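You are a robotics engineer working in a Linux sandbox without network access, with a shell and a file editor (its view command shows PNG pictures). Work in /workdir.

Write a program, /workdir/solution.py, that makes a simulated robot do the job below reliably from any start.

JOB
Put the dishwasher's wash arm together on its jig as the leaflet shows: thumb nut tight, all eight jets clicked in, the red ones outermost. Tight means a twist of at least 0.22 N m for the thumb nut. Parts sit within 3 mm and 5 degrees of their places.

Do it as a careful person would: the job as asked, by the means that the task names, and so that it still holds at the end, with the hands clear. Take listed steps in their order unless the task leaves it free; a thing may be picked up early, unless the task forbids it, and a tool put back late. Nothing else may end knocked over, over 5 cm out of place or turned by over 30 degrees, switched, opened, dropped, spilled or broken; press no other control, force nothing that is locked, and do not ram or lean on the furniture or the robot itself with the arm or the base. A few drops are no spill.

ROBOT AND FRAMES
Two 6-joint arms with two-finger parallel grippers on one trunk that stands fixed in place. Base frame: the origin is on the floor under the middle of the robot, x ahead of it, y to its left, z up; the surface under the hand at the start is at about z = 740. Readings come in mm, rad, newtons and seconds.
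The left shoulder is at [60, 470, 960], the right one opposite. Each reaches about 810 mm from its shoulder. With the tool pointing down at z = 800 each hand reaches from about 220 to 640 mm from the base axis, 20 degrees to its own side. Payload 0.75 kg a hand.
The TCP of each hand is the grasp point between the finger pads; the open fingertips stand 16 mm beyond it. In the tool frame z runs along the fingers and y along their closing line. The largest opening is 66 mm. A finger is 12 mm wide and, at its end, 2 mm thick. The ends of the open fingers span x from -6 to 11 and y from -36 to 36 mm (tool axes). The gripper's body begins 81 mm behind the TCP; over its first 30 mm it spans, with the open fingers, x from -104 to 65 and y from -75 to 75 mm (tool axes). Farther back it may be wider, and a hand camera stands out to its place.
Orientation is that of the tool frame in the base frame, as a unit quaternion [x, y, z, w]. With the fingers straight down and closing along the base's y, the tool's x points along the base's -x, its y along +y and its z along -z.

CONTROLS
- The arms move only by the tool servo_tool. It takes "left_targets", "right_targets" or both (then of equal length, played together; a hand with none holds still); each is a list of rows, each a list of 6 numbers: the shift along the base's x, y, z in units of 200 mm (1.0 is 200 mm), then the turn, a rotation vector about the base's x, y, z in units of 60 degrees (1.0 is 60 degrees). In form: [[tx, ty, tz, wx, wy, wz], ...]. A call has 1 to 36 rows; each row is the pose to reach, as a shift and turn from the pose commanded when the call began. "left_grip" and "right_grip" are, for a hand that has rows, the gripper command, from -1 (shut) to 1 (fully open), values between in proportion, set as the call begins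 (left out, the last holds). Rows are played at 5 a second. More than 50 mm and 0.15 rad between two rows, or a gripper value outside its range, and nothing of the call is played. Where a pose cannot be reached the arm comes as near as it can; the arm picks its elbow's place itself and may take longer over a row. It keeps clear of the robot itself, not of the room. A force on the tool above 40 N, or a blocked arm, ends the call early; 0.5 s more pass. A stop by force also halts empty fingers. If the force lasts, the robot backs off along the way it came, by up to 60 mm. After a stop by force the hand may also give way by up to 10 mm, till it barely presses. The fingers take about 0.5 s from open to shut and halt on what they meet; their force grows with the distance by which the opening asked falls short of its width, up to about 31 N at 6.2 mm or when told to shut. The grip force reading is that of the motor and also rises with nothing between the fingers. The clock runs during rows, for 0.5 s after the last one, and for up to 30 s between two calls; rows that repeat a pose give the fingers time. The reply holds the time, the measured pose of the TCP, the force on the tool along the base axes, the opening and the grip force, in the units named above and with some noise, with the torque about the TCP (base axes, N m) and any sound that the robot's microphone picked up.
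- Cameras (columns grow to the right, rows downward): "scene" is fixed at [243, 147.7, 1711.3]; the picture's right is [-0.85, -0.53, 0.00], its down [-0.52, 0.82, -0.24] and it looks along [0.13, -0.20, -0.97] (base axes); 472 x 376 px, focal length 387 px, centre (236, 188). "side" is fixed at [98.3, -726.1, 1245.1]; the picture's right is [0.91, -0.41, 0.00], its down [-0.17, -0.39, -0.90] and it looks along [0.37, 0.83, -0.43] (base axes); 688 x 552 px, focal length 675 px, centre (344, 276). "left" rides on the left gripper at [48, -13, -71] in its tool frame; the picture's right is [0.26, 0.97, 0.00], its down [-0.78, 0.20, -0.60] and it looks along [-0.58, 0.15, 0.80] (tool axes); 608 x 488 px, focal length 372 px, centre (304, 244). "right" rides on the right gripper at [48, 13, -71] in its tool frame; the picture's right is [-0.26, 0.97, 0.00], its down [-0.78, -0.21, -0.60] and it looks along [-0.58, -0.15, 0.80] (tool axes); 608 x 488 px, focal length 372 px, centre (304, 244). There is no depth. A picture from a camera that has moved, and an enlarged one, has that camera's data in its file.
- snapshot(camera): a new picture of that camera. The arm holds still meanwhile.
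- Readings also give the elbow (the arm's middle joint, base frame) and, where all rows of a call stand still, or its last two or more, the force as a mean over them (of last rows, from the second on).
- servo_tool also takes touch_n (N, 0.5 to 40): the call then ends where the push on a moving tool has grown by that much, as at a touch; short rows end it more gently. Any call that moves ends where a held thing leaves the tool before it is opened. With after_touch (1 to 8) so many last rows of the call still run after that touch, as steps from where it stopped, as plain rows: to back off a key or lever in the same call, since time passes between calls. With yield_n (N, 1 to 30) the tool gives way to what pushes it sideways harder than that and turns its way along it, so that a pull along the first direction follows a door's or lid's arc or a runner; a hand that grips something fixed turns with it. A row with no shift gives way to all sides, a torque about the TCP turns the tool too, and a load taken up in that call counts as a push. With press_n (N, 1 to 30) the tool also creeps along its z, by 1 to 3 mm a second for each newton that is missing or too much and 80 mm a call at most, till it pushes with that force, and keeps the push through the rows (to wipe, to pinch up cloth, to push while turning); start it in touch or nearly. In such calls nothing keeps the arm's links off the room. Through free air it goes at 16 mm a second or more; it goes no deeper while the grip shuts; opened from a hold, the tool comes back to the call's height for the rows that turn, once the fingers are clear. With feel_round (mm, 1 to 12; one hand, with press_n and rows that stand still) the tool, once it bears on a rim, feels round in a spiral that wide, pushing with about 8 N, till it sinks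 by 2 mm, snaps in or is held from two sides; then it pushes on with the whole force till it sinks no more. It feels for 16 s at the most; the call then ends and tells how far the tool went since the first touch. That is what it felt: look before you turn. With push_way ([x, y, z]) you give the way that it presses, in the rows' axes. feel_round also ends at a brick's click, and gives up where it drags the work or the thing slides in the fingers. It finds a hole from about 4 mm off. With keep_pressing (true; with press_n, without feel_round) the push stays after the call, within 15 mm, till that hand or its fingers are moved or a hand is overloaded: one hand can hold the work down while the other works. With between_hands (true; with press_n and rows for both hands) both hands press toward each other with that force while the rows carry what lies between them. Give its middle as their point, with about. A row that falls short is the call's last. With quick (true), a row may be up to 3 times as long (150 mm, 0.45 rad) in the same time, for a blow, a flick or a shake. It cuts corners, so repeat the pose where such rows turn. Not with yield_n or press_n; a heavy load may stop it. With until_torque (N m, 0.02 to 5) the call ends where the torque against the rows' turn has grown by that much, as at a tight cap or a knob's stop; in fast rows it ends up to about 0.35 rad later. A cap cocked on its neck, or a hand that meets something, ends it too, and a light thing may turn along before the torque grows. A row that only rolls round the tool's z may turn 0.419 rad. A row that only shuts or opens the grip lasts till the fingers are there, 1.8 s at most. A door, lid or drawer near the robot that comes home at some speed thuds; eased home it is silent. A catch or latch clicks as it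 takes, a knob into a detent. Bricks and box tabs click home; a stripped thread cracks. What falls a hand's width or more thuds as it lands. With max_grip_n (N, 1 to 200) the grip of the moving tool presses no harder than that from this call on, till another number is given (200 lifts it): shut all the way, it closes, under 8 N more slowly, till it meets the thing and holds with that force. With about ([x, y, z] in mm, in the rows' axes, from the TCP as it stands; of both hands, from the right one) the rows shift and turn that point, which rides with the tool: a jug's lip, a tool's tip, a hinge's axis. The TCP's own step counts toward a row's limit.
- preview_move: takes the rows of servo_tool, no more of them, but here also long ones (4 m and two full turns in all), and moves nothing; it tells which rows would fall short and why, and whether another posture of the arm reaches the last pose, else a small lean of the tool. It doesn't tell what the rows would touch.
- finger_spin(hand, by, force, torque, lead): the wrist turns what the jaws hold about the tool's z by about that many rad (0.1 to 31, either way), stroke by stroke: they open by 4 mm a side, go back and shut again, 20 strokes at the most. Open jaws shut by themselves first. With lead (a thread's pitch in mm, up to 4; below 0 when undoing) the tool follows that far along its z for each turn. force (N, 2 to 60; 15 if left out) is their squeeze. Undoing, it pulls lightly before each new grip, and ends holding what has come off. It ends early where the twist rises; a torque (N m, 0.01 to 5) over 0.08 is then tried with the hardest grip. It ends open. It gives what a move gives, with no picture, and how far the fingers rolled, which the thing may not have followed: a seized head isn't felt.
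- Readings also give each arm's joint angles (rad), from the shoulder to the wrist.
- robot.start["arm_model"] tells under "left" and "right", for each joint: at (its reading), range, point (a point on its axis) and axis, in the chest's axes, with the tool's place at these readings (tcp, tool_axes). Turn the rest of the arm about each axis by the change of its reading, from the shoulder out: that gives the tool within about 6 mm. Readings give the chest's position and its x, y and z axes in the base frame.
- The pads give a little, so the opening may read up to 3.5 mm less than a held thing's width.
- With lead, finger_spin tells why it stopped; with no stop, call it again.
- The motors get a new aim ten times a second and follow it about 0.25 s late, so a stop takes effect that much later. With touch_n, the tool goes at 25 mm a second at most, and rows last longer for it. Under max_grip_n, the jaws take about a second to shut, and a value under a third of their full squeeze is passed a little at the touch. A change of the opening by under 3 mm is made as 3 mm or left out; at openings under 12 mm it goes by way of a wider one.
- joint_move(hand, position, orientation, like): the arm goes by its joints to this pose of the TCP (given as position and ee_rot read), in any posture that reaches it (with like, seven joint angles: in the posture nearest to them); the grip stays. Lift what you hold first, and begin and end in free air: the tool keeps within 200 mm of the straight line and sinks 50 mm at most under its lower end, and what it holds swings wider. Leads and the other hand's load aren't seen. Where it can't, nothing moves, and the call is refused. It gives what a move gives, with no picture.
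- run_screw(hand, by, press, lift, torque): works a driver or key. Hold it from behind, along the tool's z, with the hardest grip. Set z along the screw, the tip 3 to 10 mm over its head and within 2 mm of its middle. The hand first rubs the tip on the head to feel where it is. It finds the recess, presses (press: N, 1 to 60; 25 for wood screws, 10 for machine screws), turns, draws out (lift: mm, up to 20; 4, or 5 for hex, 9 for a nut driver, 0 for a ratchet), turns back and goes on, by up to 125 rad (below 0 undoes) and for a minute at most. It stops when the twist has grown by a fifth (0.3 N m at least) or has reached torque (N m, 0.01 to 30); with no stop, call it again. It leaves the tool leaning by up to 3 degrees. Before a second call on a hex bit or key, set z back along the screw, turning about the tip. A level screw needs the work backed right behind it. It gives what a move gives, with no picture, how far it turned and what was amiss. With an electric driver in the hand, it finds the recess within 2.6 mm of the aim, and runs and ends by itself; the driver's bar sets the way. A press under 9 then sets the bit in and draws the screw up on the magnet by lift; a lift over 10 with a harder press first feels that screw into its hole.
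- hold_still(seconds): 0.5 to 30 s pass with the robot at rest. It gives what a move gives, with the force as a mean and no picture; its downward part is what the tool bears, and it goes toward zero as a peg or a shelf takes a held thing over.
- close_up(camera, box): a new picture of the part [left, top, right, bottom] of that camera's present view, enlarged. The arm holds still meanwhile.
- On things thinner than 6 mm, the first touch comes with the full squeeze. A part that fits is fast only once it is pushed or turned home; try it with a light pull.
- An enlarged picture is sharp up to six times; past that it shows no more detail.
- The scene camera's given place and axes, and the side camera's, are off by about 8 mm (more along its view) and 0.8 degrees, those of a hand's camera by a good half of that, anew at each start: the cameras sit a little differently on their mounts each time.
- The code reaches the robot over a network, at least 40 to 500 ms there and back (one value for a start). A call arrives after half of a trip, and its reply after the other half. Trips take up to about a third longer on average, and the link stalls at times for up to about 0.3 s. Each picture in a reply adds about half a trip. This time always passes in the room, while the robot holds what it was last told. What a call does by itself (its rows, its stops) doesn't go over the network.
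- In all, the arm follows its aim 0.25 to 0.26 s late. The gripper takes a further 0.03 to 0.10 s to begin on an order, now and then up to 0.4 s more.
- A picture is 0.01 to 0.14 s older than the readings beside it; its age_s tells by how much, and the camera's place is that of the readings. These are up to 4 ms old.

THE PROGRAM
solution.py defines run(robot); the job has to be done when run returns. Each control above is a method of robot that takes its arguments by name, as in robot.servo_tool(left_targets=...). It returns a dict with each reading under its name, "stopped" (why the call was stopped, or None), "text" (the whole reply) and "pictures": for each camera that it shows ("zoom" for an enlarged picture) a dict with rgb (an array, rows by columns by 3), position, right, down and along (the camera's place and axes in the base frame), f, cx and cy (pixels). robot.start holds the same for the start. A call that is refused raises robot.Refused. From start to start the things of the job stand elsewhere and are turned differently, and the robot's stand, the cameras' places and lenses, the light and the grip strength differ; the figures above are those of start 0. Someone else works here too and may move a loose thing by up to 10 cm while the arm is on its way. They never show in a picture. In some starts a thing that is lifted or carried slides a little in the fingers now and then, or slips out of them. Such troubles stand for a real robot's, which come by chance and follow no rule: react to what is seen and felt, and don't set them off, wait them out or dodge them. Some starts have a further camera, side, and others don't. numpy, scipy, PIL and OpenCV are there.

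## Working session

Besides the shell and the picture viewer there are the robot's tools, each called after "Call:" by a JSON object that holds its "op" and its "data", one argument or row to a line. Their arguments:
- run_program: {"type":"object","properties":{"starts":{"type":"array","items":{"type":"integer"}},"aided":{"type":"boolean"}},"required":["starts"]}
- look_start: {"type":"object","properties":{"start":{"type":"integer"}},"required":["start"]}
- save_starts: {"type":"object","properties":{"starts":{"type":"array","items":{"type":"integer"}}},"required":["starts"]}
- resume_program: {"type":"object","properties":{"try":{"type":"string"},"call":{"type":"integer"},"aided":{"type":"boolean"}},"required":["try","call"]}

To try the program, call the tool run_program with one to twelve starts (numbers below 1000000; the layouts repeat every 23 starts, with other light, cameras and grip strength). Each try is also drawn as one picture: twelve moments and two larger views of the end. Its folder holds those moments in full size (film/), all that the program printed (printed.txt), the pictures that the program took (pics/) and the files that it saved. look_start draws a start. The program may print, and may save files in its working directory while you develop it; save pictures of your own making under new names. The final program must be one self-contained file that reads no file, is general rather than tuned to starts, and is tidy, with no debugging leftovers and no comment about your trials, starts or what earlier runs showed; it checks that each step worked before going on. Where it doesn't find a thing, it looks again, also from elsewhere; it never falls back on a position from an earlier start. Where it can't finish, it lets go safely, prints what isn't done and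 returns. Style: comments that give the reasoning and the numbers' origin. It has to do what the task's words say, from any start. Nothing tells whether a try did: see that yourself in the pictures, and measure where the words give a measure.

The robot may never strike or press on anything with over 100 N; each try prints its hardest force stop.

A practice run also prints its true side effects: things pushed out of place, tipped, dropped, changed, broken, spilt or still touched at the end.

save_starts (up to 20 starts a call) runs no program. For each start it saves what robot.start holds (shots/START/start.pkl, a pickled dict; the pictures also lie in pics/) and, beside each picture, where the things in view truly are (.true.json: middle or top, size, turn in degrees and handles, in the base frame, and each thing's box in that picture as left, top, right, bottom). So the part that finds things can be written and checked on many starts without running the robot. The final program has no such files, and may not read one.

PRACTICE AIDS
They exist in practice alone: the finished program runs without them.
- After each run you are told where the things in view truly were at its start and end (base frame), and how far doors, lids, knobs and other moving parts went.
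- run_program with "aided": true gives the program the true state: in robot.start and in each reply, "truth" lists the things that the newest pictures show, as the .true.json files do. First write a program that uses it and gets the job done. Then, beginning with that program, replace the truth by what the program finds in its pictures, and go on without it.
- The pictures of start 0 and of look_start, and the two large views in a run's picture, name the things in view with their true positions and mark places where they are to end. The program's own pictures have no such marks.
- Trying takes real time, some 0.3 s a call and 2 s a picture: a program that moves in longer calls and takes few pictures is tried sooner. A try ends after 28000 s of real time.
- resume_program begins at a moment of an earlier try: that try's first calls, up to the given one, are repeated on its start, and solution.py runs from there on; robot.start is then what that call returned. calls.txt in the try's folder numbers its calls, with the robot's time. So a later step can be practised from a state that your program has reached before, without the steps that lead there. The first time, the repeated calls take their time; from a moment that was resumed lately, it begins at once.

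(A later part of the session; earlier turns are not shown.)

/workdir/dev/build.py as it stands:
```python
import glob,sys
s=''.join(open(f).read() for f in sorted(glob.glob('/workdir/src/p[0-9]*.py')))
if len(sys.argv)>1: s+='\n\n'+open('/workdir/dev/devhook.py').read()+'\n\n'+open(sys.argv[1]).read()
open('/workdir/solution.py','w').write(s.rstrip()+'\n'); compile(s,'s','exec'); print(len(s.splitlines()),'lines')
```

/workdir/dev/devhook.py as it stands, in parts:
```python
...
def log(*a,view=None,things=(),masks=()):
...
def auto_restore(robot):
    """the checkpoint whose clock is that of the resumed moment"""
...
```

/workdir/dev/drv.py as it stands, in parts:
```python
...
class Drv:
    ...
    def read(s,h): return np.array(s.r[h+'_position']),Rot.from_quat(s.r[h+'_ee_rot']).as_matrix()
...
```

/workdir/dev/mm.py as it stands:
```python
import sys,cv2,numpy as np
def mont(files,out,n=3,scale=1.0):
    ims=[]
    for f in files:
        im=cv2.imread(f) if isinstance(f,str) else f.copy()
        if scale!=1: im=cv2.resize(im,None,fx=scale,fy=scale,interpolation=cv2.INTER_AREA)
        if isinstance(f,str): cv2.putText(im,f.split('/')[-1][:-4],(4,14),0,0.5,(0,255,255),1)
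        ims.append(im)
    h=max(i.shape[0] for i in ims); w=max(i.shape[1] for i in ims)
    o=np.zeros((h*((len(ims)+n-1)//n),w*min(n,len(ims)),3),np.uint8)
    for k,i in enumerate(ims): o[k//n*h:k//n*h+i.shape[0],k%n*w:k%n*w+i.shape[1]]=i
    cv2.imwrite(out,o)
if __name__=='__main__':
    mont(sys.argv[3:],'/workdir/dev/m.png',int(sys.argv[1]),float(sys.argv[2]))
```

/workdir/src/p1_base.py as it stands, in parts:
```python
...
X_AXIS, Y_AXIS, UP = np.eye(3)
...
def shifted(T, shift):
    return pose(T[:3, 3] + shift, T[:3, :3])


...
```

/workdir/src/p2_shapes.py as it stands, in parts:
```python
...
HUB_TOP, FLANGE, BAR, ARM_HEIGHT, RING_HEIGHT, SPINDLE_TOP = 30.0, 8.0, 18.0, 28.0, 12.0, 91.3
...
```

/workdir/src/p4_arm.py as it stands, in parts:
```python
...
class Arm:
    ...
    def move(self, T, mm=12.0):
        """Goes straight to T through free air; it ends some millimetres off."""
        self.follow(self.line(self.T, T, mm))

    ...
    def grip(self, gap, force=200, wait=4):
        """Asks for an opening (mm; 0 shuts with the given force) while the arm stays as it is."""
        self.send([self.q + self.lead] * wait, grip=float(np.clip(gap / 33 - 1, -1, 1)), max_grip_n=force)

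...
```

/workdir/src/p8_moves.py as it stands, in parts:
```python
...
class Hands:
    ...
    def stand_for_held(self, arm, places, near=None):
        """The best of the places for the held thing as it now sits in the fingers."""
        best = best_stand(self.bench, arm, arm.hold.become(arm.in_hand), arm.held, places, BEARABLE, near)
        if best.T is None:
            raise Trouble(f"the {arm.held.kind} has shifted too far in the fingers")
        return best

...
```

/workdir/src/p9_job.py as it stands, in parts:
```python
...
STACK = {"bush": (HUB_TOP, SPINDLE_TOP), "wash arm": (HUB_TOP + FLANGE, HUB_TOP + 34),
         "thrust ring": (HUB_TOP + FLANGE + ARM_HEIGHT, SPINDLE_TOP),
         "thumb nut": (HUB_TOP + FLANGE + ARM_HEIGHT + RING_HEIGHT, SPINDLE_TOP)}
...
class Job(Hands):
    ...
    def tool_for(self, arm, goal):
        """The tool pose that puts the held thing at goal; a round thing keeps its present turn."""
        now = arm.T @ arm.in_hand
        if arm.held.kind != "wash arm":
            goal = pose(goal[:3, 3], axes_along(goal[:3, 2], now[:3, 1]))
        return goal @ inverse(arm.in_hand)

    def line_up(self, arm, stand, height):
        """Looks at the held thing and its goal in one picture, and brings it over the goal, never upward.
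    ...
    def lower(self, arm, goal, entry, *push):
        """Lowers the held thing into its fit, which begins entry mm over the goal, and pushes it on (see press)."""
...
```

```bash
cd /workdir; dev/L 042_start78 1 14; python dev/mm.py 3 0.8 runs/042_start78/o/009.jpg runs/042_start78/o/010.jpg runs/042_start78/o/011.jpg runs/042_start93/o/014.jpg runs/042_start93/o/015.jpg runs/042_start93/o/016.jpg; cp dev/m.png dev/m2.png; ls runs/042_start93/pics | grep -v json | sed -n '20,70p' | tr '\n' ' '; grep -n '' runs/042_start78/calls.txt | sed -n '50,80p' | cut -c1-150
```

```text
 36 mount left [0.93, 0.51, 0.92, 0.44] [-2.22 1.41 2.99 -0.23 0.54 -0.92]
 38 #001 look left unsure 0.177 score 0.86 [-8.16 -10.36 1.29 -1.07 -2.25 -4.11]
 40 #002 look left unsure 0.026 score 0.85 [-1.66 0.03 -0.74 0.35 0.05 -0.36]
 44 #003 look left unsure 0.016 score 0.81 [0.38 1.29 -0.56 -0.01 -0.13 0.]
 48 #004 look left unsure 0.026 score 0.85 [-0.6 -1.07 1.1 0.56 0.17 -0.01]
 64 mount right [0.94, 0.94, 0.94, 0.68] [-1.65 1.39 6.58 0.11 0.49 0.72]
 67 #005 look right unsure 0.179 score 0.87 [-5.77 -7.49 0.29 0.68 0.72 1.89]
 69 #006 look right unsure 0.026 score 0.88 [0.46 0.03 -0.51 0.26 -0.31 -0.08]
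 73 #007 look right unsure 0.016 score 0.88 [-0.62 0.55 -0.69 -0.05 -0.06 -0.02]
 77 #008 look right unsure 0.026 score 0.86 [-1.3 -1.76 -2.3 -0.43 0.85 0.12]
 77 CHECKPOINT stock call 57 clock 87.80
 89 detour red jet [493. 3. 755.] l[8.6: 4.2 l28 g5 > 4.1 l30 g14]
 102 #009 look left unsure 0.011 score 0.83 [-1.59 0.69 -0.06 -0.1 0.02 0.04]
 102 locate red jet 0.81 73 []
029_left.png 031_left.png 034_left.png 037_left.png 039_left.png 042_left.png 045_left.png 049_left.png 058_right.png 061_right.png 063_right.png 066_right.png 068_right.png 071_right.png 074_right.png 078_right.png 088_left.png 090_left.png 1002_left.png 1006_left.png 1009_left.png 1012_left.png 1016_left.png 1022_right.png 1025_right.png 1028_right.png 1032_right.png 1038_left.png 103_left.png 1041_left.png 1044_left.png 1048_left.png 1052_left.png 1055_left.png 1058_left.png 1062_left.png 1068_right.png 1071_right.png 1074_right.png 1079_right.png 1085_left.png 1088_left.png 1092_left.png 1096_left.png 109_left.png 1101_zoom.png 1102_zoom.png 1103_zoom.png 1104_zoom.png 1105_zoom.png 1106_zoom.png 50:50 72.6 s snapshot
51:51 75.9 s servo_tool
52:52 76.0 s snapshot
53:53 80.8 s servo_tool
54:54 80.8 s snapshot
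55:55 85.6 s servo_tool
56:56 87.8 s servo_tool
57:57 87.9 s snapshot
58:58 93.3 s servo_tool
59:59 98.2 s servo_tool
60:60 100.7 s servo_tool
61:61 105.5 s servo_tool
62:62 110.1 s servo_tool
63:63 111.2 s servo_tool
64:64 111.3 s snapshot
65:65 112.9 s servo_tool
66:66 113.0 s snapshot
67:67 114.5 s servo_tool
68:68 115.3 s servo_tool
69:69 116.1 s servo_tool
70:70 116.8 s servo_tool
71:71 117.6 s servo_tool
72:72 118.5 s servo_tool
73:73 119.3 s servo_tool
74:74 120.1 s servo_tool
75:75 120.9 s servo_tool
76:76 121.7 s servo_tool
77:77 122.4 s servo_tool
78:78 124.0 s servo_tool
79:79 126.0 s servo_tool
80:80 126.1 s snapshot
```

View /workdir/dev/m2.png

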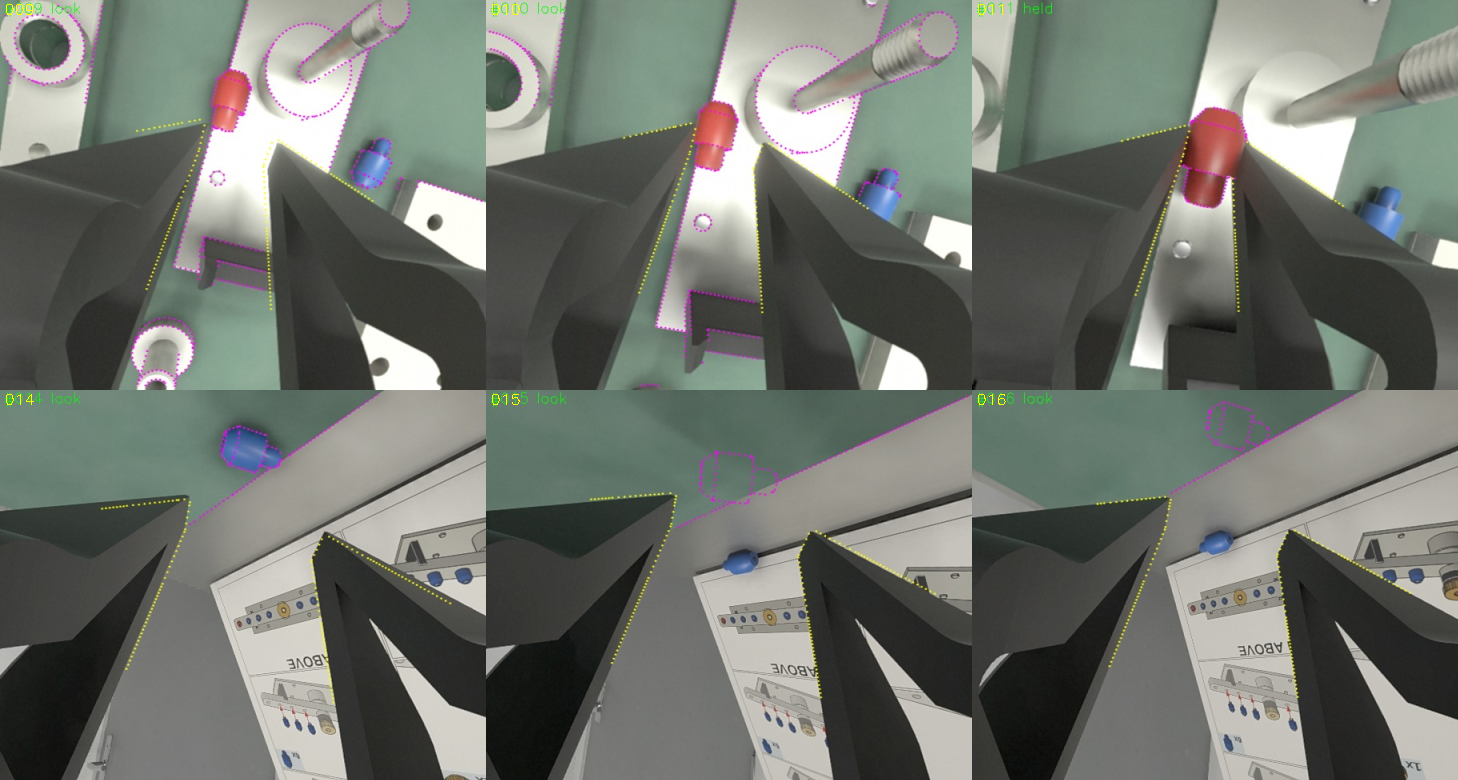

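```bash
cd /workdir; grep -l truth dev/e*.py; cat dev/e30.py; cat dev/e23.py | head -40; cat src/p5_survey.py
```

```text
dev/e1.py
dev/e30.py
dev/e6.py
def run(robot):
    H=restore(robot,'/workdir/runs/035_start52/cp456.pkl')[0]; b=H.bench
    plan=fitting_plan(b,H.arms,H.loose_things('blue jet'),H.goals('blue jet'),BEARABLE); arm,thing,stand=plan.arm,plan.thing,plan.pick
    log(desc(plan))
    def truth(tag):
        r=robot.snapshot(camera=arm.hand); t=r.get('truth')
        log(tag,arm.T[:3,3],[l for l in r['text'].splitlines() if 'heard' in l],[(x.get('name'),x.get('middle')) for x in (t or []) if 'jet' in str(x.get('name')) and x.get('middle',[999])[0]<420] if isinstance(t,list) else str(t)[:600],view=View(r['pictures'][arm.hand],arm.T@arm.mount),things=[thing])
    arm.grip(stand.gap,wait=1); H.travel(arm,lookout(arm,stand.tool,thing.p)); H.locate(arm,thing)
    truth('lookout')
    stand=best_stand(b,arm,plan.hold,thing,[thing.T],9,stand.tool)
    path=arm.line(arm.T,back_off(stand.tool),18); log('path',len(path),arm.T,back_off(stand.tool),stand.tool)
    for i in range(0,len(path),2):
        arm.follow(path[i:i+2]); truth('step%d'%i)
    for i in range(3): truth('after')
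def run(robot):
    H=Job(Proxy(robot)); H.take_stock(); b=H.bench; g=np.random.default_rng(int(b.one('jig').p[1]*100)%1000)
    conds=[(h,t) for h in (22,45,85,150) for t in (0,45,90)]; g.shuffle(conds)
    for h,t in conds:
        try:
            jets=b.all(*JETS); spots=free_spots(b,jets[0]); mid=b.one('mat').p
            spots=sorted(spots,key=lambda s:np.linalg.norm((s-mid)*[1,.6,0]))[:3]
            places=[pose(s+(8.5+h)*UP,axes_along(np.cos(t*DEG)*heading(a*DEG)+np.sin(t*DEG)*UP)) for s in spots for a in range(0,360,60)]
            plan=best_plan(b,H.arms,jets,JET_HOLDS[:-2],places,12)
            if not plan: continue
            H.pick(plan); arm=plan.arm; H.travel(arm,plan.place.tool); at=(arm.T@arm.in_hand)[:3,3]; kind=plan.thing.kind
            rest=[x.p for x in jets if x is not plan.thing]
            arm.grip(50,wait=10); arm.held=None; H.survey()
            new=[x for x in b.all(kind) if min(np.linalg.norm(x.p-p) for p in rest)>6]
            print('D',h,t,'%.0f'%(at[2]-TABLE-8.5),*(['%.0f'%np.linalg.norm((x.p-at)[:2]) for x in new] or ['lost']))
        except Exception as e:
            log('TROUBLE',traceback.format_exc()); H.take_stock()
# ---------------------------------------------------------------- finding the things

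TABLE = 741.0          # the mat's level in the map; the calibration takes up any difference
AREA = ((190, 790), (-400, 540))       # x and y of the bench as far as either arm could work on it
SCENE_DOUBT = np.diag([8, 8, 15, 0.014, 0.014, 0.014])         # the scene camera's stated errors, mm and rad


def mosaic(robot, camera, area, mm_per_px=0.7):
    """One sharp picture of an area of the bench, put together from enlargements of a fixed camera."""
    whole = View(robot.start["pictures"][camera])
    (x0, x1), (y0, y1) = area
    grid = np.array([[x, y, TABLE + z] for x in np.linspace(x0, x1, 25) for y in np.linspace(y0, y1, 25) for z in (0, 60)])
    uv = whole.project(grid[whole.shows(grid, 0)]) + 0.5
    zoom = float(np.clip(np.linalg.norm(grid.mean(0) - whole.T[:3, 3]) / whole.f / mm_per_px, 1, 6))
    low, high, tile = uv.min(0), uv.max(0), whole.size / zoom
    size = np.ceil((high - low) * zoom).astype(int)
    centre = (whole.centre + 0.5 - low) * zoom
    total, weight = np.zeros((*size[::-1], 3), np.float32), np.zeros(size[::-1], np.float32)
    # Tiles overlap a little and fade into each other, so that their seams make no edges.
    fade = np.outer(*(np.minimum(np.minimum(np.arange(n), np.arange(n)[::-1]), 12) for n in whole.size[::-1]))
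    counts = np.maximum(1, np.ceil((high - low) / tile / 0.95)).astype(int)
    for i, j in np.ndindex(*counts):
        middle = low + (np.array([i, j]) + 0.5) * (high - low) / counts
        if not (np.abs(uv - middle) < tile / 2).all(1).any():
            continue
        corner = np.clip(middle - tile / 2, 0, whole.size - tile)
        part = robot.close_up(camera=camera, box=np.r_[corner, corner + tile].tolist())["pictures"]["zoom"]
        k = zoom * whole.f / part["f"]
        M = np.column_stack([k * np.eye(2), centre - 0.5 - k * (np.array([part["cx"], part["cy"]]) - 0.5)])
        share = cv2.warpAffine(fade.astype(np.float32), M, tuple(size))
        total += share[..., None] * cv2.warpAffine(part["rgb"], M, tuple(size), flags=cv2.INTER_CUBIC,
                                                    borderMode=cv2.BORDER_REPLICATE)
        weight += share
    rgb = (total / np.maximum(weight, 1e-6)[..., None]).round().astype(np.uint8)
    return View({**robot.start["pictures"][camera], "rgb": rgb, "f": zoom * whole.f, "cx": centre[0], "cy": centre[1]})


def colour_mask(view, kind):
    """Where the picture has this kind's colour. Ratios bear up under any light; 12 quiets dark grain."""
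    r, g, b = np.moveaxis(cv2.GaussianBlur(view.rgb.astype(np.float32), (0, 0), 1.0) + 12, 2, 0)
    if kind == "blue jet":
        return (b > 1.28 * g) & (b > 1.5 * r)
    if kind in ("red jet", "tray"):
        return (r > 1.75 * g) & (r > 1.75 * b)
    if kind == "thumb nut":                # brass, which glare turns pale
        return (r > 1.3 * b) & (g > 1.3 * b) & (r > 0.93 * g)
    if kind == "mat":
        return (g > 1.12 * r) & (g > b)
    return np.maximum(np.maximum(r, g), b) < 1.45 * np.minimum(np.minimum(r, g), b)


def silhouette(view, things, box=None):
    """Which pixels (of the box left, top, right, bottom) the things cover."""
    left, top, right, bottom = (0, 0, *view.size) if box is None else box
    out = np.zeros((bottom - top, right - left), np.uint8)
    for thing in things:
        for corners in thing.shape.hulls:
            uv = np.clip(view.project(apply(thing.T, corners)) - [left, top], -4000, 4000)
            cv2.fillConvexPoly(out, cv2.convexHull(np.round(16 * uv).astype(np.int32)), 1, shift=4)
    return out > 0


def colour_share(view, thing, mask, others=()):
    """How much of what the view shows of the thing has the mask's colour, and how many pixels that is."""
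    uv = view.project(apply(thing.T, thing.shape.corners))
    box = np.r_[np.clip(uv.min(0), 0, view.size - 2), np.clip(uv.max(0) + 1, 1, view.size)].astype(int)
    box[2:] = np.maximum(box[2:], box[:2] + 1)
    shown = silhouette(view, [thing], box) & ~silhouette(view, others, box)
    return mask[box[1]:box[3], box[0]:box[2]][shown].sum() / max(shown.sum(), 1), int(shown.sum())


def level_grid(area, level):
    """Points a mm apart over an area at a height above the bench; x runs along the rows."""
    x, y = np.meshgrid(np.arange(*area[0], 1.0), np.arange(*area[1], 1.0))
    return np.dstack([x, y, np.full_like(x, TABLE + level)])


def find_patch(view, kind, area, level):
    """The mat or the tray: the rectangle round the largest patch of its colour, or None."""
    points = level_grid(area, level)
    mask = view.pixels(colour_mask(view, kind).astype(np.uint8), view.project(points)) * view.shows(points)
    mask = cv2.morphologyEx(mask, cv2.MORPH_CLOSE, np.ones((5, 5)))
    mask = cv2.morphologyEx(mask, cv2.MORPH_OPEN, np.ones((25, 25)))        # drops what is as small as a jet
    outlines = cv2.findContours(mask, cv2.RETR_EXTERNAL, cv2.CHAIN_APPROX_SIMPLE)[0]
    if not outlines:
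        return None
    largest = max(outlines, key=cv2.contourArea)
    middle, (length, width), yaw = cv2.minAreaRect(np.vstack(outlines) if kind == "mat" else largest)
    return Thing(kind, pose(np.r_[points[0, 0, :2] + middle, TABLE], turn((yaw + 90 * (width > length)) * DEG * UP)))


def find_mat(view):
    """The mat. Its known size also corrects the camera, which may be 40 mm off along its view."""
    results = []
    for shift in range(-42, 43, 14):
        view.T = view.given @ pose(shift * UP)
        mat = find_patch(view, "mat", AREA, 0)
        if mat:
            support = fit({view: [mat]}, {mat: loose(20, 0.03), (view,): SCENE_DOUBT}, (4, 3) + FINE)[0][mat][0]
            results.append((support - abs(shift) / 1000, view.T, mat))
    if not results:
        raise Trouble("the mat isn't in sight")
    _, view.T, mat = max(results, key=lambda r: r[0])
    return mat


def outline_matches(view, kind, area, level, yaws, count):
    """Poses on the bench at which the edges that this kind has at that level best match the picture."""
    points = level_grid(area, level)
    field = direction_field(view.pixels(view.image, view.project(points)), 2, 0.8)
    field *= view.shows(points[::2, ::2])[:field.shape[0], :field.shape[1], None]
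    E = SHAPES[kind].edges
    E = E[(np.abs(E[:, 2] - level) < 2.5) & (np.abs(E[:, 5]) < 0.1)]
    best, turns = np.full(field.shape[:2], -1, np.float32), np.zeros(field.shape[:2])
    for yaw in yaws:
        R = turn(yaw * UP)
        at = (E[:, :3] @ R.T)[:, :2] / 2
        half = np.ceil(np.abs(at).max(0)).astype(int)
        template = direction_template(at + half, np.cross(UP, E[:, 3:6] @ R.T), 2 * half[::-1] + 1, 1 / len(E))
        padded = cv2.copyMakeBorder(field, half[1], half[1], half[0], half[0], cv2.BORDER_CONSTANT)
        score = cv2.matchTemplate(padded, template, cv2.TM_CCORR)
        turns[score > best], best = yaw, np.maximum(score, best)
    found = []
    for _ in range(count):
        u, v = cv2.minMaxLoc(best)[3]
        found.append(pose(points[2 * v, 2 * u] + [0.5, 0.5, -level], turn(turns[v, u] * UP)))
        cv2.circle(best, (u, v), 4, -1, -1)
    return found


# For each kind: the level of its plainest edges, and the turns (degrees) to try.
SEARCHES = {"jig": (6, np.arange(0, 180, 2)), "drainer": (16, np.arange(0, 180, 3)),
            "wash arm": (BAR, np.arange(0, 180, 1.5)), "thumb nut": (18, [0]), "bush": (FLANGE, [0]),
            "thrust ring": (RING_HEIGHT, [0])}
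ROUND, JETS = ("bush", "thrust ring", "thumb nut"), {"blue jet": 6, "red jet": 2}


def level_under(point, things):
    """Height of what a small thing would rest on there: the jig's plate, the drainer or the bench."""
    for thing in things:
        height = {"jig": 6, "drainer": 16}.get(thing.kind)
        if height and thing.distance(np.r_[point[:2], TABLE + 3]) < 2:
            return TABLE + height
    return TABLE


def find_thing(view, kind, area, known, masks=()):
    """The likeliest thing of this kind that isn't one of the known ones, or None."""
    level, yaws = SEARCHES[kind]
    mask, brightness = colour_mask(view, kind), view.rgb.mean(2)
    # Ring and bush have no hue; the one is darker than the bench as a whole, the other lighter.
    mask &= {"thrust ring": brightness < np.median(brightness), "bush": brightness > np.median(brightness)}.get(kind, True)
    best, best_score = None, 0.5
    for T in outline_matches(view, kind, area, level, np.array(yaws) * DEG, 12 if kind in ROUND else 3):
        if kind in ROUND:
            floor = level_under(T[:3, 3], known)
            T[:3, 3] = view.on_level(view.project(T[:3, 3] + level * UP), floor + level) - level * UP
        thing = Thing(kind, T)
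        if hidden(view.T[:3, 3], np.array([thing.p + (level + 1) * UP]), known)[0]:
            continue                       # these edges belong to a known thing, or to one up on the spindle
        score, count = fit({view: [thing]}, {thing: loose(4, 0.03)}, (4, 3) + FINE, known, masks)[0][thing]
        if kind in ROUND:
            score *= min(1, colour_share(view, thing, mask, masks)[0] / 0.6)
        if count > 15 and score > best_score:
            best, best_score = thing, score
    return best


def lying(kind, point, yaw):
    return Thing(kind, pose(point, axes_along(heading(yaw))))


def jet_freedom(jet, shift=2.0):
    """Likely errors of a jet that lies or stands on something; it may also rest aslant on an edge."""
    basis = np.zeros((6, 5))
    basis[:3, :3], basis[3:, 3:] = np.diag([shift, shift, 0.5]), jet.T[:3, :2] * [0.2, 0.05]
    return basis


def find_jets(view, kind, area, known, masks=()):
    """All jets of this colour but the known ones, the thickest patch of colour first."""
    mask = colour_mask(view, kind)
    same = [t for t in known if t.kind == kind or (kind, t.kind) == ("red jet", "tray")]
    mask &= ~cv2.dilate(silhouette(view, same).astype(np.uint8), np.ones((7, 7))).astype(bool)
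    mask = cv2.morphologyEx(mask.astype(np.uint8), cv2.MORPH_CLOSE, np.ones((3, 3)))
    # Glare and the nozzle leave holes in the colour.
    cv2.drawContours(mask, cv2.findContours(mask, cv2.RETR_EXTERNAL, cv2.CHAIN_APPROX_SIMPLE)[0], -1, 1, cv2.FILLED)
    found = []
    for _ in range(40):
        _, radius, _, peak = cv2.minMaxLoc(cv2.distanceTransform(mask, cv2.DIST_L2, 5))
        if radius < 4:
            break
        floor = level_under(view.on_level(peak, TABLE + 13.5), known)
        centre = view.on_level(peak, floor + JET_RADIUS)
        px_per_mm = view.f / max((centre - view.T[:3, 3]) @ view.T[:3, 2], 1)
        jet = None
        if 4 < radius / px_per_mm < 11.5 and all(low < c < high for c, (low, high) in zip(centre, area)):
            guesses = [lying(kind, centre + shift * heading(yaw), yaw)
                       for yaw in np.arange(24) * np.pi / 12 for shift in (-3, 0, 3, 6)]
            for way, height in ((UP, -JET_END), (-UP, JET_TIP), (UP, -JET_SHOULDER)):
                guesses.append(Thing(kind, pose(view.on_level(peak, floor + height), axes_along(way))))
            jet = best_jet(view, guesses, mask > 0, known + found, masks)
        if jet:
            found.append(jet)
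            mask[cv2.dilate(silhouette(view, [jet]).astype(np.uint8), np.ones((5, 5))) > 0] = 0
        cv2.circle(mask, peak, int(radius) + 2, 0, -1)
    return found


def best_jet(view, guesses, mask, others, masks):
    """Refines the guesses that cover the most colour and the least else; returns the best, or None."""
    # The colour fades a pixel short of the outline, and what lies behind other things counts neither way.
    worth = cv2.dilate(mask.astype(np.uint8), np.ones((3, 3))) - np.float32(0.45)
    near = np.argwhere(cv2.dilate(silhouette(view, guesses).astype(np.uint8), np.ones((9, 9))) & (worth < 0))
    points = view.on_level(near[:, ::-1], np.median([jet.p[2] for jet in guesses]) + 3)
    worth[tuple(near[hidden(view.T[:3, 3], points, [*others, *masks])].T)] = 0

    def cover(jet):
        return np.prod(colour_share(view, jet, worth))

    best, best_score, tried = None, 0.0, []
    for jet in sorted(guesses, key=cover, reverse=True):
        if len(tried) < 3 and all(angle_between(jet.axis, axis) > 0.9 for axis in tried):
            tried.append(jet.axis)
            support = fit({view: [jet]}, {jet: jet_freedom(jet)}, FINE, others, masks)[0][jet][0]
            score = cover(jet) * (1 + support)
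            if score > best_score and support > 0.45 and colour_share(view, jet, worth)[0] > 0.2:
                best, best_score = jet, score
    return best
```

```bash
cd /workdir; cat >> dev/devhook.py <<'EOF'
def truth(robot,cam,*names):
    t=robot.snapshot(camera=cam).get('truth') or []
    return ' ; '.join('%s %s %s'%(x.get('name'),x.get('middle'),x.get('turn_deg',x.get('turn'))) for x in t if any(n in str(x.get('name')) for n in names))
EOF
cat shots/0/pics/*scene.true.json 2>/dev/null | head -c 700; ls shots | head -3; 
cat > dev/e32.py <<'EOF'
def run(robot):
    H,plan=auto_restore(robot); arm=plan.arm; kind='wash arm'; level,rim=STACK[kind]
    global state
    old=state
    def state(a,*k,**kw): return old(a,*k,**kw)[:60]+' TRUE '+truth(robot,a.hand,'wash','bush')
    stand=H.stand_for_held(plan.arm,[plan.place.T],plan.place.tool)
    stand=H.line_up(arm,stand,SPINDLE_TOP-level+8)
    arm.move(shifted(H.tool_for(arm,stand.T),(rim-level+14)*UP),6)
    stand=H.line_up(arm,stand,rim-level+8)
    arm.snapped=False
    H.lower(arm,stand.T,rim-level,16,2)
    arm.held.T, arm.held, here = arm.T @ arm.in_hand, None, arm.T
    arm.grip(arm.gap+3.2); log('open1',state(arm))
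    arm.grip(stand.gap,wait=2); log('open2',state(arm))
    for k in (1,2,3): arm.move(shifted(here,10*k*UP),8); log('up',(arm.T-here)[:3,3],state(arm))
EOF
python dev/build.py dev/e32.py
```

```text
{"time_s": 0.0, "things": [{"name": "bearing bush", "centre": [457.0, -252.0, 758.0], "size": [34.0, 34.0, 34.0], "yaw": -45.0, "tilt": 0, "foot_top_z": [741.0, 775.0], "box": [247, 95, 260, 109]}, {"name": "wash arm", "centre": [554.0, -67.0, 755.0], "size": [344.0, 32.0, 28.0], "yaw": -92.0, "tilt": 0, "foot_top_z": [741.0, 769.0], "box": [140, 85, 226, 194]}, {"name": "thrust ring", "centre": [356.0, -177.0, 747.0], "size": [32.0, 32.0, 12.0], "yaw": 94.0, "tilt": 0, "foot_top_z": [741.0, 753.0], "box": [265, 137, 277, 150]}, {"name": "thumb nut", "centre": [362.0, -240.0, 750.0], "size": [34.0, 34.0, 18.0], "yaw": -140.0, "tilt": 0, "foot_top_z": [741.0, 759.0], "box": [275, 116, 289, 120
1
10
2256 lines
```

```bash
cd /workdir; python - <<'EOF'
import re
s=open('dev/devhook.py').read()
s=s[:s.index('def truth(')]+'''def truth(robot,cam,*names):
    t=robot.snapshot(camera=cam).get('truth') or []
    if isinstance(t,dict): t=t.get('things',[])
    return ' ; '.join('%s %s y%s t%s'%(x['name'][-4:],x.get('centre',x.get('middle')),x.get('yaw'),x.get('tilt')) for x in t if any(n in x['name'] for n in names))
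'''
open('dev/devhook.py','w').write(s)
EOF
python dev/build.py dev/e32.py
```

```text
2257 lines
```

Call:
{"op": "resume_program", "data": {
  "try": "042_start76",
  "call": 244,
  "aided": true
}}

```text
start 76: the program ran to its end; ended at 422 s after 47 calls; force stops 0; side effects: none; picture: runs/043_start76/film.png
truly, at the start (base frame, mm): bearing bush middle [410.0, 51.0, 758.0], turned -32.0 degrees; wash arm middle [634.0, 233.0, 755.0], turned 99.0 degrees; thrust ring middle [349.0, 64.0, 747.0], turned -32.0 degrees; thumb nut middle [344.0, 0.0, 750.0], turned 63.0 degrees; blue jet middle [488.0, 86.0, 756.0], turned 130.0 degrees; blue jet middle [467.0, 6.0, 750.0], turned -146.0 degrees; blue jet middle [324.0, -146.0, 750.0], turned -64.0 degrees; red jet middle [510.0, 225.0, 750.0], turned 61.0 degrees; blue jet middle [454.0, 135.0, 750.0], turned 9.0 degrees; blue jet middle [519.0, -76.0, 750.0], turned -138.0 degrees; blue jet middle [552.0, 110.0, 756.0], turned 33.0 degrees; red jet middle [318.0, 250.0, 750.0], turned -69.0 degrees; jet drainer middle [395.0, 210.0, 749.0], turned -90.0 degrees; scrap tray middle [435.0, 450.0, 756.0], turned -90.0 degrees
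truly, at the end (base frame, mm): bearing bush middle [520.0, 90.0, 788.0], turned -14.0 degrees; wash arm middle [519.0, 91.0, 807.0], turned 93.0 degrees; thrust ring middle [349.0, 64.0, 747.0], turned -32.0 degrees; thumb nut middle [344.0, 0.0, 750.0], turned 63.0 degrees; blue jet middle [472.0, 245.0, 750.0], turned -149.0 degrees; blue jet middle [467.0, 6.0, 750.0], turned -146.0 degrees; blue jet middle [324.0, -146.0, 750.0], turned -64.0 degrees; red jet middle [553.0, 307.0, 750.0], turned -180.0 degrees; blue jet middle [454.0, 135.0, 750.0], turned 9.0 degrees; blue jet middle [415.0, -12.0, 750.0], turned 0.0 degrees; blue jet middle [492.0, 307.0, 750.0], turned -30.0 degrees; red jet middle [318.0, 250.0, 750.0], turned -69.0 degrees; jet drainer middle [395.0, 210.0, 749.0], turned -90.0 degrees; wash arm leaflet middle [837.0, 118.0, 873.0], turned -102.0 degrees; scrap tray middle [435.0, 450.0, 756.0], turned -90.0 degrees
```

```bash
cd /workdir; dev/L 043_start76 | sed 's/\.0//g' | cut -c1-220
```

```text
 233 restored /workdir/runs/042_start76/log.txt 244
 233 #001 look left unsure 005 score 0.85 [0.14 -0.1 0.54 -01 -03 04]
 233 #002 held wash arm [0.84] [-07 0.18 07 -0.33 -0.14 -07]
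 233 line up [-1.95 0.49 -15.81 -0.16 -03 0.33]
 238 #003 look left unsure 005 score 0.78 [0.18 04 0.21 0. 0. 0.]
 238 mended blue jet [464.84 243.12 749.5] 0.30 0.88 [-3.92 -1.7 -0.16] 1.89
 238 #004 held wash arm [0.83] [-03 0.12 -01 -0.26 -07 -05]
 238 line up [0.18 -0.76 -14.34 0.33 0.27 0.17]
 239 lower 0 off [0.1 0.39 44.2] tilt 0.3 F [0.3 -0.2 -0.6] M [0.1 TRUE bush [520, 90, 788] y-17 t0 ; arm [520, 91, 837] y90 t1 ; flet [837, 118, 873] y-102 t0
 241 lower 0 off [0.61 -0.27 40.74] tilt 0.4 F [0.9 0.6 -1.6] M [08 TRUE bush [520, 90, 788] y-17 t0 ; arm [521, 90, 834] y90 t1 ; flet [837, 118, 873] y-102 t0
 242 lower 0 off [-0.97 0.73 32.97] tilt 0.4 F [-4.3 2.2 -2.6] M [-05 TRUE bush [520, 90, 788] y-17 t0 ; arm [519, 91, 826] y90 t1 ; flet [837, 118, 873] y-102 t0
 244 lower 0 off [0.6 -0.7 31.64] tilt 0.2 F [0.1 -0.8 -0.7] M [09 TRUE bush [520, 90, 788] y-17 t0 ; arm [521, 90, 824] y90 t1 ; flet [837, 118, 873] y-102 t0
 245 lower 0 off [0.1 -0.61 29.36] tilt 0.3 F [1.4 -1. -1.1] M [09 TRUE bush [520, 90, 788] y-17 t0 ; arm [520, 90, 822] y90 t1 ; flet [837, 118, 873] y-102 t0
 247 lower 0 off [-0.74 -0.32 27.81] tilt 0.2 F [1. -1. -0.9] M [0.1 TRUE bush [520, 90, 788] y-17 t0 ; arm [519, 90, 821] y90 t1 ; flet [837, 118, 873] y-102 t0
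 249 lower 0 off [-1.49 0.47 25.39] tilt 0.2 F [1.3 -0.5 -0.8] M [09 TRUE bush [520, 90, 788] y-17 t0 ; arm [519, 91, 818] y90 t1 ; flet [837, 118, 873] y-102 t0
 251 lower 0 off [-1.1 -0.74 25.43] tilt 0.3 F [0. -0.3 -1.4] M [08 TRUE bush [520, 90, 788] y-17 t0 ; arm [519, 90, 818] y90 t1 ; flet [837, 118, 873] y-102 t0
 252 lower 0 off [-0.88 0.75 229] tilt 0.2 F [-2.7 2.2 -1.2] M [06 TRUE bush [520, 90, 789] y-17 t0 ; arm [520, 91, 815] y90 t1 ; flet [837, 118, 873] y-102 t0
 254 press off [-0.23 0.51 225] tilt 0.3 F [-3. 3. 0.7] M [0.14 TRUE bush [520, 90, 789] y-17 t0 ; arm [520, 91, 815] y90 t1 ; flet [837, 118, 873] y-102 t0
 256 press off [0.6 -0.72 20.63] tilt 0.6 F [-3.4 3.1 5.] M [0.14 TRUE bush [520, 90, 789] y-17 t0 ; arm [521, 89, 814] y90 t2 ; flet [837, 118, 873] y-102 t0
 259 press off [0.4 -0.86 19.39] tilt 0.6 F [-0.8 -0.8 8.] M [-0.1 TRUE bush [520, 90, 788] y-17 t0 ; arm [521, 89, 813] y90 t2 ; flet [837, 118, 873] y-102 t0
 261 press off [-0.32 -0.15 177] tilt 0.1 F [-0.6 -0.8 11.6] M [-0.18 TRUE bush [520, 90, 788] y-17 t0 ; arm [520, 90, 810] y90 t1 ; flet [837, 118, 873] y-102 t0
 263 press off [-0.62 03 16.6] tilt 0.2 F [5.1 -4. 13.2] M [-0.16 TRUE bush [520, 90, 788] y-17 t0 ; arm [520, 90, 810] y90 t1 ; flet [837, 118, 873] y-102 t0
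 265 press off [-0.64 0.27 15.11] tilt 0.1 F [0. -1.2 14.4] M [-0.22 TRUE bush [520, 90, 788] y-17 t0 ; arm [519, 90, 808] y90 t1 ; flet [837, 118, 873] y-102 t0
 268 press off [-0.67 0.21 14.63] tilt 0.2 F [0.3 0.7 16.5] M [-0.12 TRUE bush [520, 90, 788] y-17 t0 ; arm [519, 90, 808] y90 t1 ; flet [837, 118, 873] y-102 t0
 270 eased off [-0.49 09 14.36] tilt 0.5 F [-4.6 2.3 6.8] M [-0.1 TRUE bush [520, 90, 788] y-17 t0 ; arm [519, 90, 807] y90 t1 ; flet [837, 118, 873] y-102 t0
 273 open1 F [2.9 -2.3 8.3] M [-02 0.15 -07] lead [-2. 22. 1 TRUE bush [520, 90, 788] y-14 t0 ; arm [519, 91, 807] y93 t2 ; flet [837, 118, 873] y-102 t0
 275 open2 F [-0.7 0.8 0.7] M [-07 -0.1 04] lead [-2. 22. TRUE bush [520, 90, 788] y-14 t0 ; arm [519, 91, 807] y93 t2 ; flet [837, 118, 873] y-102 t0
 276 up [-0.47 04 4.54] F [0.1 -1. -2.1] M [-05 -06 02] lead [-1. -21. - TRUE bush [520, 90, 788] y-14 t0 ; arm [519, 91, 807] y93 t2 ; flet [837, 118, 873] y-102 t0
 278 up [0.47 -18 209] F [2.2 -1.3 -1.2] M [02 02 0.] lead [-0. -28. 13. TRUE bush [520, 90, 788] y-14 t0 ; arm [519, 91, 807] y93 t2 ; flet [837, 118, 873] y-102 t0
 279 up [-06 -04 28.77] F [3.9 -3.6 -0.9] M [-05 -09 02] lead [-1. -29. 2 TRUE bush [520, 90, 788] y-14 t0 ; arm [519, 91, 807] y93 t2 ; flet [837, 118, 873] y-102 t0
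```

```bash
cd /workdir; cat src/p3_vision.py; cat dev/rp.py dev/ed.py
```

```text
# ---------------------------------------------------------------- seeing: fitting shapes to edges

class View:
    """A picture with its camera, whose pose T has the columns right, down, along."""

    def __init__(self, picture, T=None):
        self.rgb, self.f = picture["rgb"], picture["f"]
        self.centre = np.array([picture["cx"], picture["cy"]]) - 0.5
        self.size = np.array(self.rgb.shape[1::-1])
        axes = np.column_stack([picture[k] for k in ("right", "down", "along")])
        self.given = pose(picture["position"], Rotation.from_matrix(axes).as_matrix())
        self.T = self.given if T is None else T
        # The root of the brightness makes edges in shade count about as much as those in glare.
        self.image = cv2.GaussianBlur(16 * np.sqrt(self.rgb.astype(np.float32) + 8), (0, 0), 0.8)

    def project(self, points):
        v = apply(inverse(self.T), points)
        return v[..., :2] / np.maximum(v[..., 2:], 1.0) * self.f + self.centre

    def shows(self, points, border=4):
        uv = self.project(points)
        return ((uv > border) & (uv < self.size - 1 - border)).all(-1) & ((points - self.T[:3, 3]) @ self.T[:3, 2] > 10)

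    def on_level(self, uv, z):
        rays = (uv - self.centre) / self.f @ self.T[:3, :2].T + self.T[:3, 2]
        return self.T[:3, 3] + rays * (z - self.T[2, 3]) / rays[..., 2:]

    def pixels(self, image, uv):
        uv = uv.astype(np.float32)
        return cv2.remap(image, uv[..., 0], uv[..., 1], cv2.INTER_LINEAR, borderMode=cv2.BORDER_REPLICATE)


def hidden(eye, points, things, grow=-0.3):
    """Which points lie behind one of the things, these taken as grow mm larger."""
    out = np.zeros(len(points), bool)
    rays = points - eye
    for thing in things:
        centre, radius = thing.ball()
        along = np.clip(rays @ (centre - eye) / (rays * rays).sum(1), 0, 1)
        near = np.flatnonzero(~out & (np.linalg.norm(eye + along[:, None] * rays - centre, axis=1) < radius + 2))
        if not len(near):
            continue
        start, way = apply(inverse(thing.T), eye), rays[near] @ thing.T[:3, :3]
        if thing.shape.bore:
            *ends, r = thing.shape.bore
            walled = np.max([np.hypot(*(start + way * (z - start[2]) / way[:, 2:]).T[:2]) for z in ends], axis=0) > r - grow
            near, way = near[walled], way[walled]
        for P in thing.shape.solids:
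            rate = way @ P[:, :3].T + 1e-12
            t = -(P[:, :3] @ start + P[:, 3] - grow) / rate
            out[near] |= np.where(rate < 0, t, 0).max(1).clip(0) < np.where(rate > 0, t, 1).min(1).clip(None, 1)
    return out


def visible_edges(view, thing, others, masks=(), spacing=4.0):
    """The thing's edge samples (own frame) that the view shows, about spacing px apart.

    masks are things of less sure outline (the own hand); they hide a little more."""
    eye = view.T[:3, 3]
    E = thing.shape.samples(apply(inverse(thing.T), eye))
    E = E[view.shows(apply(thing.T, E[:, :3]))]
    if not len(E):
        return E
    points = apply(thing.T, E[:, :3])
    per_mm = np.linalg.norm(view.project(points + E[:, 3:6] @ thing.T[:3, :3].T) - view.project(points), axis=1)
    keep = E[:, 6] % np.maximum(1, np.round(spacing / (per_mm + 1e-6))) == 0
    E, points = E[keep], points[keep]
    return E[~(hidden(eye, points, [thing] + [t for t in others if t is not thing]) | hidden(eye, points, masks, 0.8))]


def edge_geometry(view, thing, E):
    """Pixels and picture normals of edge samples, their points, and px along the normal per mm."""
    points = apply(thing.T, E[:, :3])
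    uv = view.project(points)
    tangent = view.project(points + 0.05 * E[:, 3:6] @ thing.T[:3, :3].T) - uv
    normal = tangent[:, ::-1] * [-1, 1] / (np.linalg.norm(tangent, axis=1)[:, None] + 1e-12)
    depth = (points - view.T[:3, 3]) @ view.T[:3, 2]
    slope = np.column_stack([normal * view.f, -((uv - view.centre) * normal).sum(1)]) / depth[:, None]
    return uv, normal, points, slope @ view.T[:3, :3].T


def nearest_edge(view, uv, normal, spread):
    """Offset (px) along each normal to the likeliest edge of the picture, and trust in it (0 to 1)."""
    d = np.arange(-2.5 * spread - 1.5, 2.5 * spread + 1.6, 0.5)
    line = uv[:, None] + d[:, None] * normal[:, None]
    sideways = 1.5 * normal[:, None, ::-1] * [-1, 1]
    left, middle, right = (view.pixels(view.image, line + k * sideways) for k in (-1, 0, 1))
    profile = (left + middle + right) / 3
    across = np.linalg.norm(profile[:, 2:] - profile[:, :-2], axis=2)
    # An edge that runs another way than the model's changes sideways, too, and counts less.
    strength = (across - 0.5 * np.linalg.norm(right - left, axis=2)[:, 1:-1] / 3)[:, 1:-1]
    d = d[2:-2]
    peak = (across[:, 1:-1] >= across[:, 2:]) & (across[:, 1:-1] > across[:, :-2])
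    score = peak * np.clip(strength - 2, 0, 30) * np.exp(-0.5 * (d / spread) ** 2)
    row, best = np.arange(len(uv)), score.argmax(1)
    a, b, c = (across[row, best + k] for k in range(3))
    offset = d[best] + np.clip(0.25 * (a - c) / np.minimum(a - 2 * b + c, -1e-6), -0.5, 0.5)
    return offset, np.clip((strength[row, best] - 2.5) / 8, 0, 1) * (score.max(1) > 0)


EDGE_NOISE = 0.8       # px; twice the scatter, since neighbouring samples share their errors
FINE = (3, 2, 1.4, 1.2)
WIDE = (8, 7, 6, 5, 4) + FINE


def fit(sights, free, spreads=FINE, others=(), masks=()):
    """Moves cameras and things till the things' edges lie on the pictures' edges.

    sights maps each view to the things in it; others and masks only hide. free maps a thing, or a
    tuple of views from one camera, to its 6 x k matrix of likely errors: the columns are steps (see
    nudged) of one standard deviation. Returns each thing's support (the share of its visible samples
    that lie on an edge, and their number) and the covariances."""
    slots, size = {}, 0
    for key, basis in free.items():
        slots[key], size = slice(size, size + basis.shape[1]), size + basis.shape[1]
    movers = {key: key if isinstance(key, tuple) else (key,) for key in free}
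    first = {key: movers[key][0].T for key in free}
    x, H = np.zeros(size), np.eye(size)
    for count, spread in enumerate(spreads):
        if count == 0 or spread == FINE[1]:
            pairs = [(v, t, visible_edges(v, t, [*things, *others], masks)) for v, things in sights.items() for t in things]
            pairs = [pair for pair in pairs if len(pair[2])]
        H, g, tally = np.eye(size), -x, {t: np.zeros(2) for things in sights.values() for t in things}
        for view, thing, E in pairs:
            uv, normal, points, slope = edge_geometry(view, thing, E)
            offset, trust = nearest_edge(view, uv, normal, spread)
            tally[thing] += [((np.abs(offset) < 1.3) * np.minimum(1, 3 * trust)).sum(), len(E)]
            weight = trust / (1 + (offset / (0.8 * spread)) ** 2) ** 2 / max(EDGE_NOISE, 0.5 * spread) ** 2
            J = np.zeros((len(E), size))
            for key, basis in free.items():
                sign = 1 if key is thing else -1 if view in movers[key] else 0
                if sign:
                    lever = points - movers[key][0].T[:3, 3]
                    J[:, slots[key]] = sign * np.hstack([slope, np.cross(lever, slope)]) @ basis
            H += J.T @ (J * weight[:, None])
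            g = g + J.T @ (weight * offset)
        if size:
            x = x + np.linalg.solve(H, g)
        for key, basis in free.items():
            for mover in movers[key]:
                mover.T = nudged(first[key], basis @ x[slots[key]])
    covariance = np.linalg.inv(H)
    return ({t: (n[0] / max(n[1], 1), int(n[1])) for t, n in tally.items()},
            {key: basis @ covariance[slots[key], slots[key]] @ basis.T for key, basis in free.items()})


def loose(shift, spin=0.0, tilt=0.0, rise=0.0):
    """Likely errors of a thing on a level surface (mm and rad), for fit."""
    return np.diag([shift, shift, rise, tilt, tilt, spin])


def direction_field(image, shrink, blur):
    """Edge directions as (cos 2a, sin 2a), near 1 long on any clear edge, shrunk and blurred."""
    gx, gy = (cv2.Sobel(image, cv2.CV_32F, *k, scale=0.125) for k in ((1, 0), (0, 1)))
    xx, yy, xy = (gx * gx).sum(2), (gy * gy).sum(2), (gx * gy).sum(2)
    field = np.dstack([xx - yy, 2 * xy]) / (xx + yy + 40)[..., None]
    return cv2.GaussianBlur(cv2.resize(field, None, fx=1 / shrink, fy=1 / shrink, interpolation=cv2.INTER_AREA),
                            (0, 0), blur)


def doubled(normal):
    """Directions as in direction_field."""
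    return np.column_stack([normal[:, 0] ** 2 - normal[:, 1] ** 2, 2 * normal[:, 0] * normal[:, 1]])


def direction_template(uv, normal, shape, weight=1.0):
    template = np.zeros((*shape, 2), np.float32)
    at = np.round(uv).astype(int)
    ok = ((at >= 0) & (at < shape[::-1])).all(1)
    np.add.at(template, (at[ok, 1], at[ok, 0]), weight * doubled(normal[ok]))
    return template


def shift_scores(view, thing, shifts):
    """How well the thing's edges agree with the picture's for each of many shifts of the camera (own axes)."""
    _, normal, points, _ = edge_geometry(view, thing, visible_edges(view, thing, [], spacing=10))
    local = apply(inverse(view.T), points) - shifts[:, None]
    field = view.pixels(direction_field(view.image, 1, 2.5), local[..., :2] / local[..., 2:] * view.f + view.centre)
    return (field * doubled(normal)).sum(2).mean(1)


def rough_camera_poses(view, things, masks, reach, count=3):
    """Camera poses, turned by up to reach (rad) and moved along the view, under which the edges agree best."""
    parts = [edge_geometry(view, t, E) for t in things for E in [visible_edges(view, t, things, masks)] if len(E)]
    if not parts:
        return []
    uv, normal, points = (np.vstack([part[k] for part in parts]) for k in range(3))
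    depth = np.median((points - view.T[:3, 3]) @ view.T[:3, 2])
    field, pad = direction_field(view.image, 4, 0.8), int(reach * view.f / 4) + 2
    padded = cv2.copyMakeBorder(field, pad, pad, pad, pad, cv2.BORDER_CONSTANT)
    found = []
    for spin in np.arange(-int(reach / 0.025), int(reach / 0.025) + 1) * 0.025:
        Q = turn(spin * UP)[:2, :2]
        for scale in (0.94, 0.97, 1, 1.03, 1.06):
            at = (scale * (uv - view.centre) @ Q.T + view.centre + 0.5) / 4 - 0.5
            score = cv2.matchTemplate(padded, direction_template(at, normal @ Q.T, field.shape[:2]), cv2.TM_CCORR)
            _, best, _, place = cv2.minMaxLoc(score)
            found.append((best, spin, scale, (np.array(place) - pad) * 4 / view.f))
    return [view.T @ pose([0, 0, depth * (1 - 1 / scale)], turn([0, 0, -spin]) @ turn([dv, -du, 0]))
            for _, spin, scale, (du, dv) in sorted(found, key=lambda f: -f[0])[:count]]


"""replays the saved scene enlargements of a run: view_of(run, first_call) -> mosaic View"""
exec(open('/workdir/dev/lib.py').read())
exec(open('/workdir/dev/devhook.py').read().replace("def log(","def log_("))
import os
class R:
    class Refused(Exception): pass
def pic(path):
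    d=json.load(open(path[:-4]+'.json')); d=d.get('camera',d) if isinstance(d.get('camera'),dict) else d
    d=dict(d); d['rgb']=cv2.imread(path)[:,:,::-1].copy(); return d
class Replay:
    def __init__(s,run,start,after=0):
        s.start=start; s.files=[f for f in sorted(glob.glob(f'/workdir/runs/{run}/pics/*_zoom.png'),key=lambda f:int(os.path.basename(f).split('_')[0])) if int(os.path.basename(f).split('_')[0])>after]
    def close_up(s,**k): return {'pictures':{'zoom':pic(s.files.pop(0))}}
def load(run,cp=None):
    cps=sorted(glob.glob(f'/workdir/runs/{run}/cp*.pkl'),key=lambda f:int(f.split('cp')[-1][:-4]))
    return restore(R(),f'/workdir/runs/{run}/cp{cp}.pkl' if cp else cps[0])[0]
def first_view(run):
    H=load(run); return H,mosaic(Replay(run,H.bench.robot.start),'scene',AREA)
def _p(f): return f if f.startswith('/') else '/workdir/src/'+f+('' if f.endswith('.py') else '.py')
def sub(f,a,b,n=1):
    f=_p(f); s=open(f).read(); assert s.count(a)>=1,(f,a); open(f,'w').write(s.replace(a,b) if n==0 else s.replace(a,b,n))
def between(f,a,b,new):
    f=_p(f); s=open(f).read(); i=s.index(a); j=len(s) if b is None else s.index(b,i); open(f,'w').write(s[:i]+new+s[j:])
```

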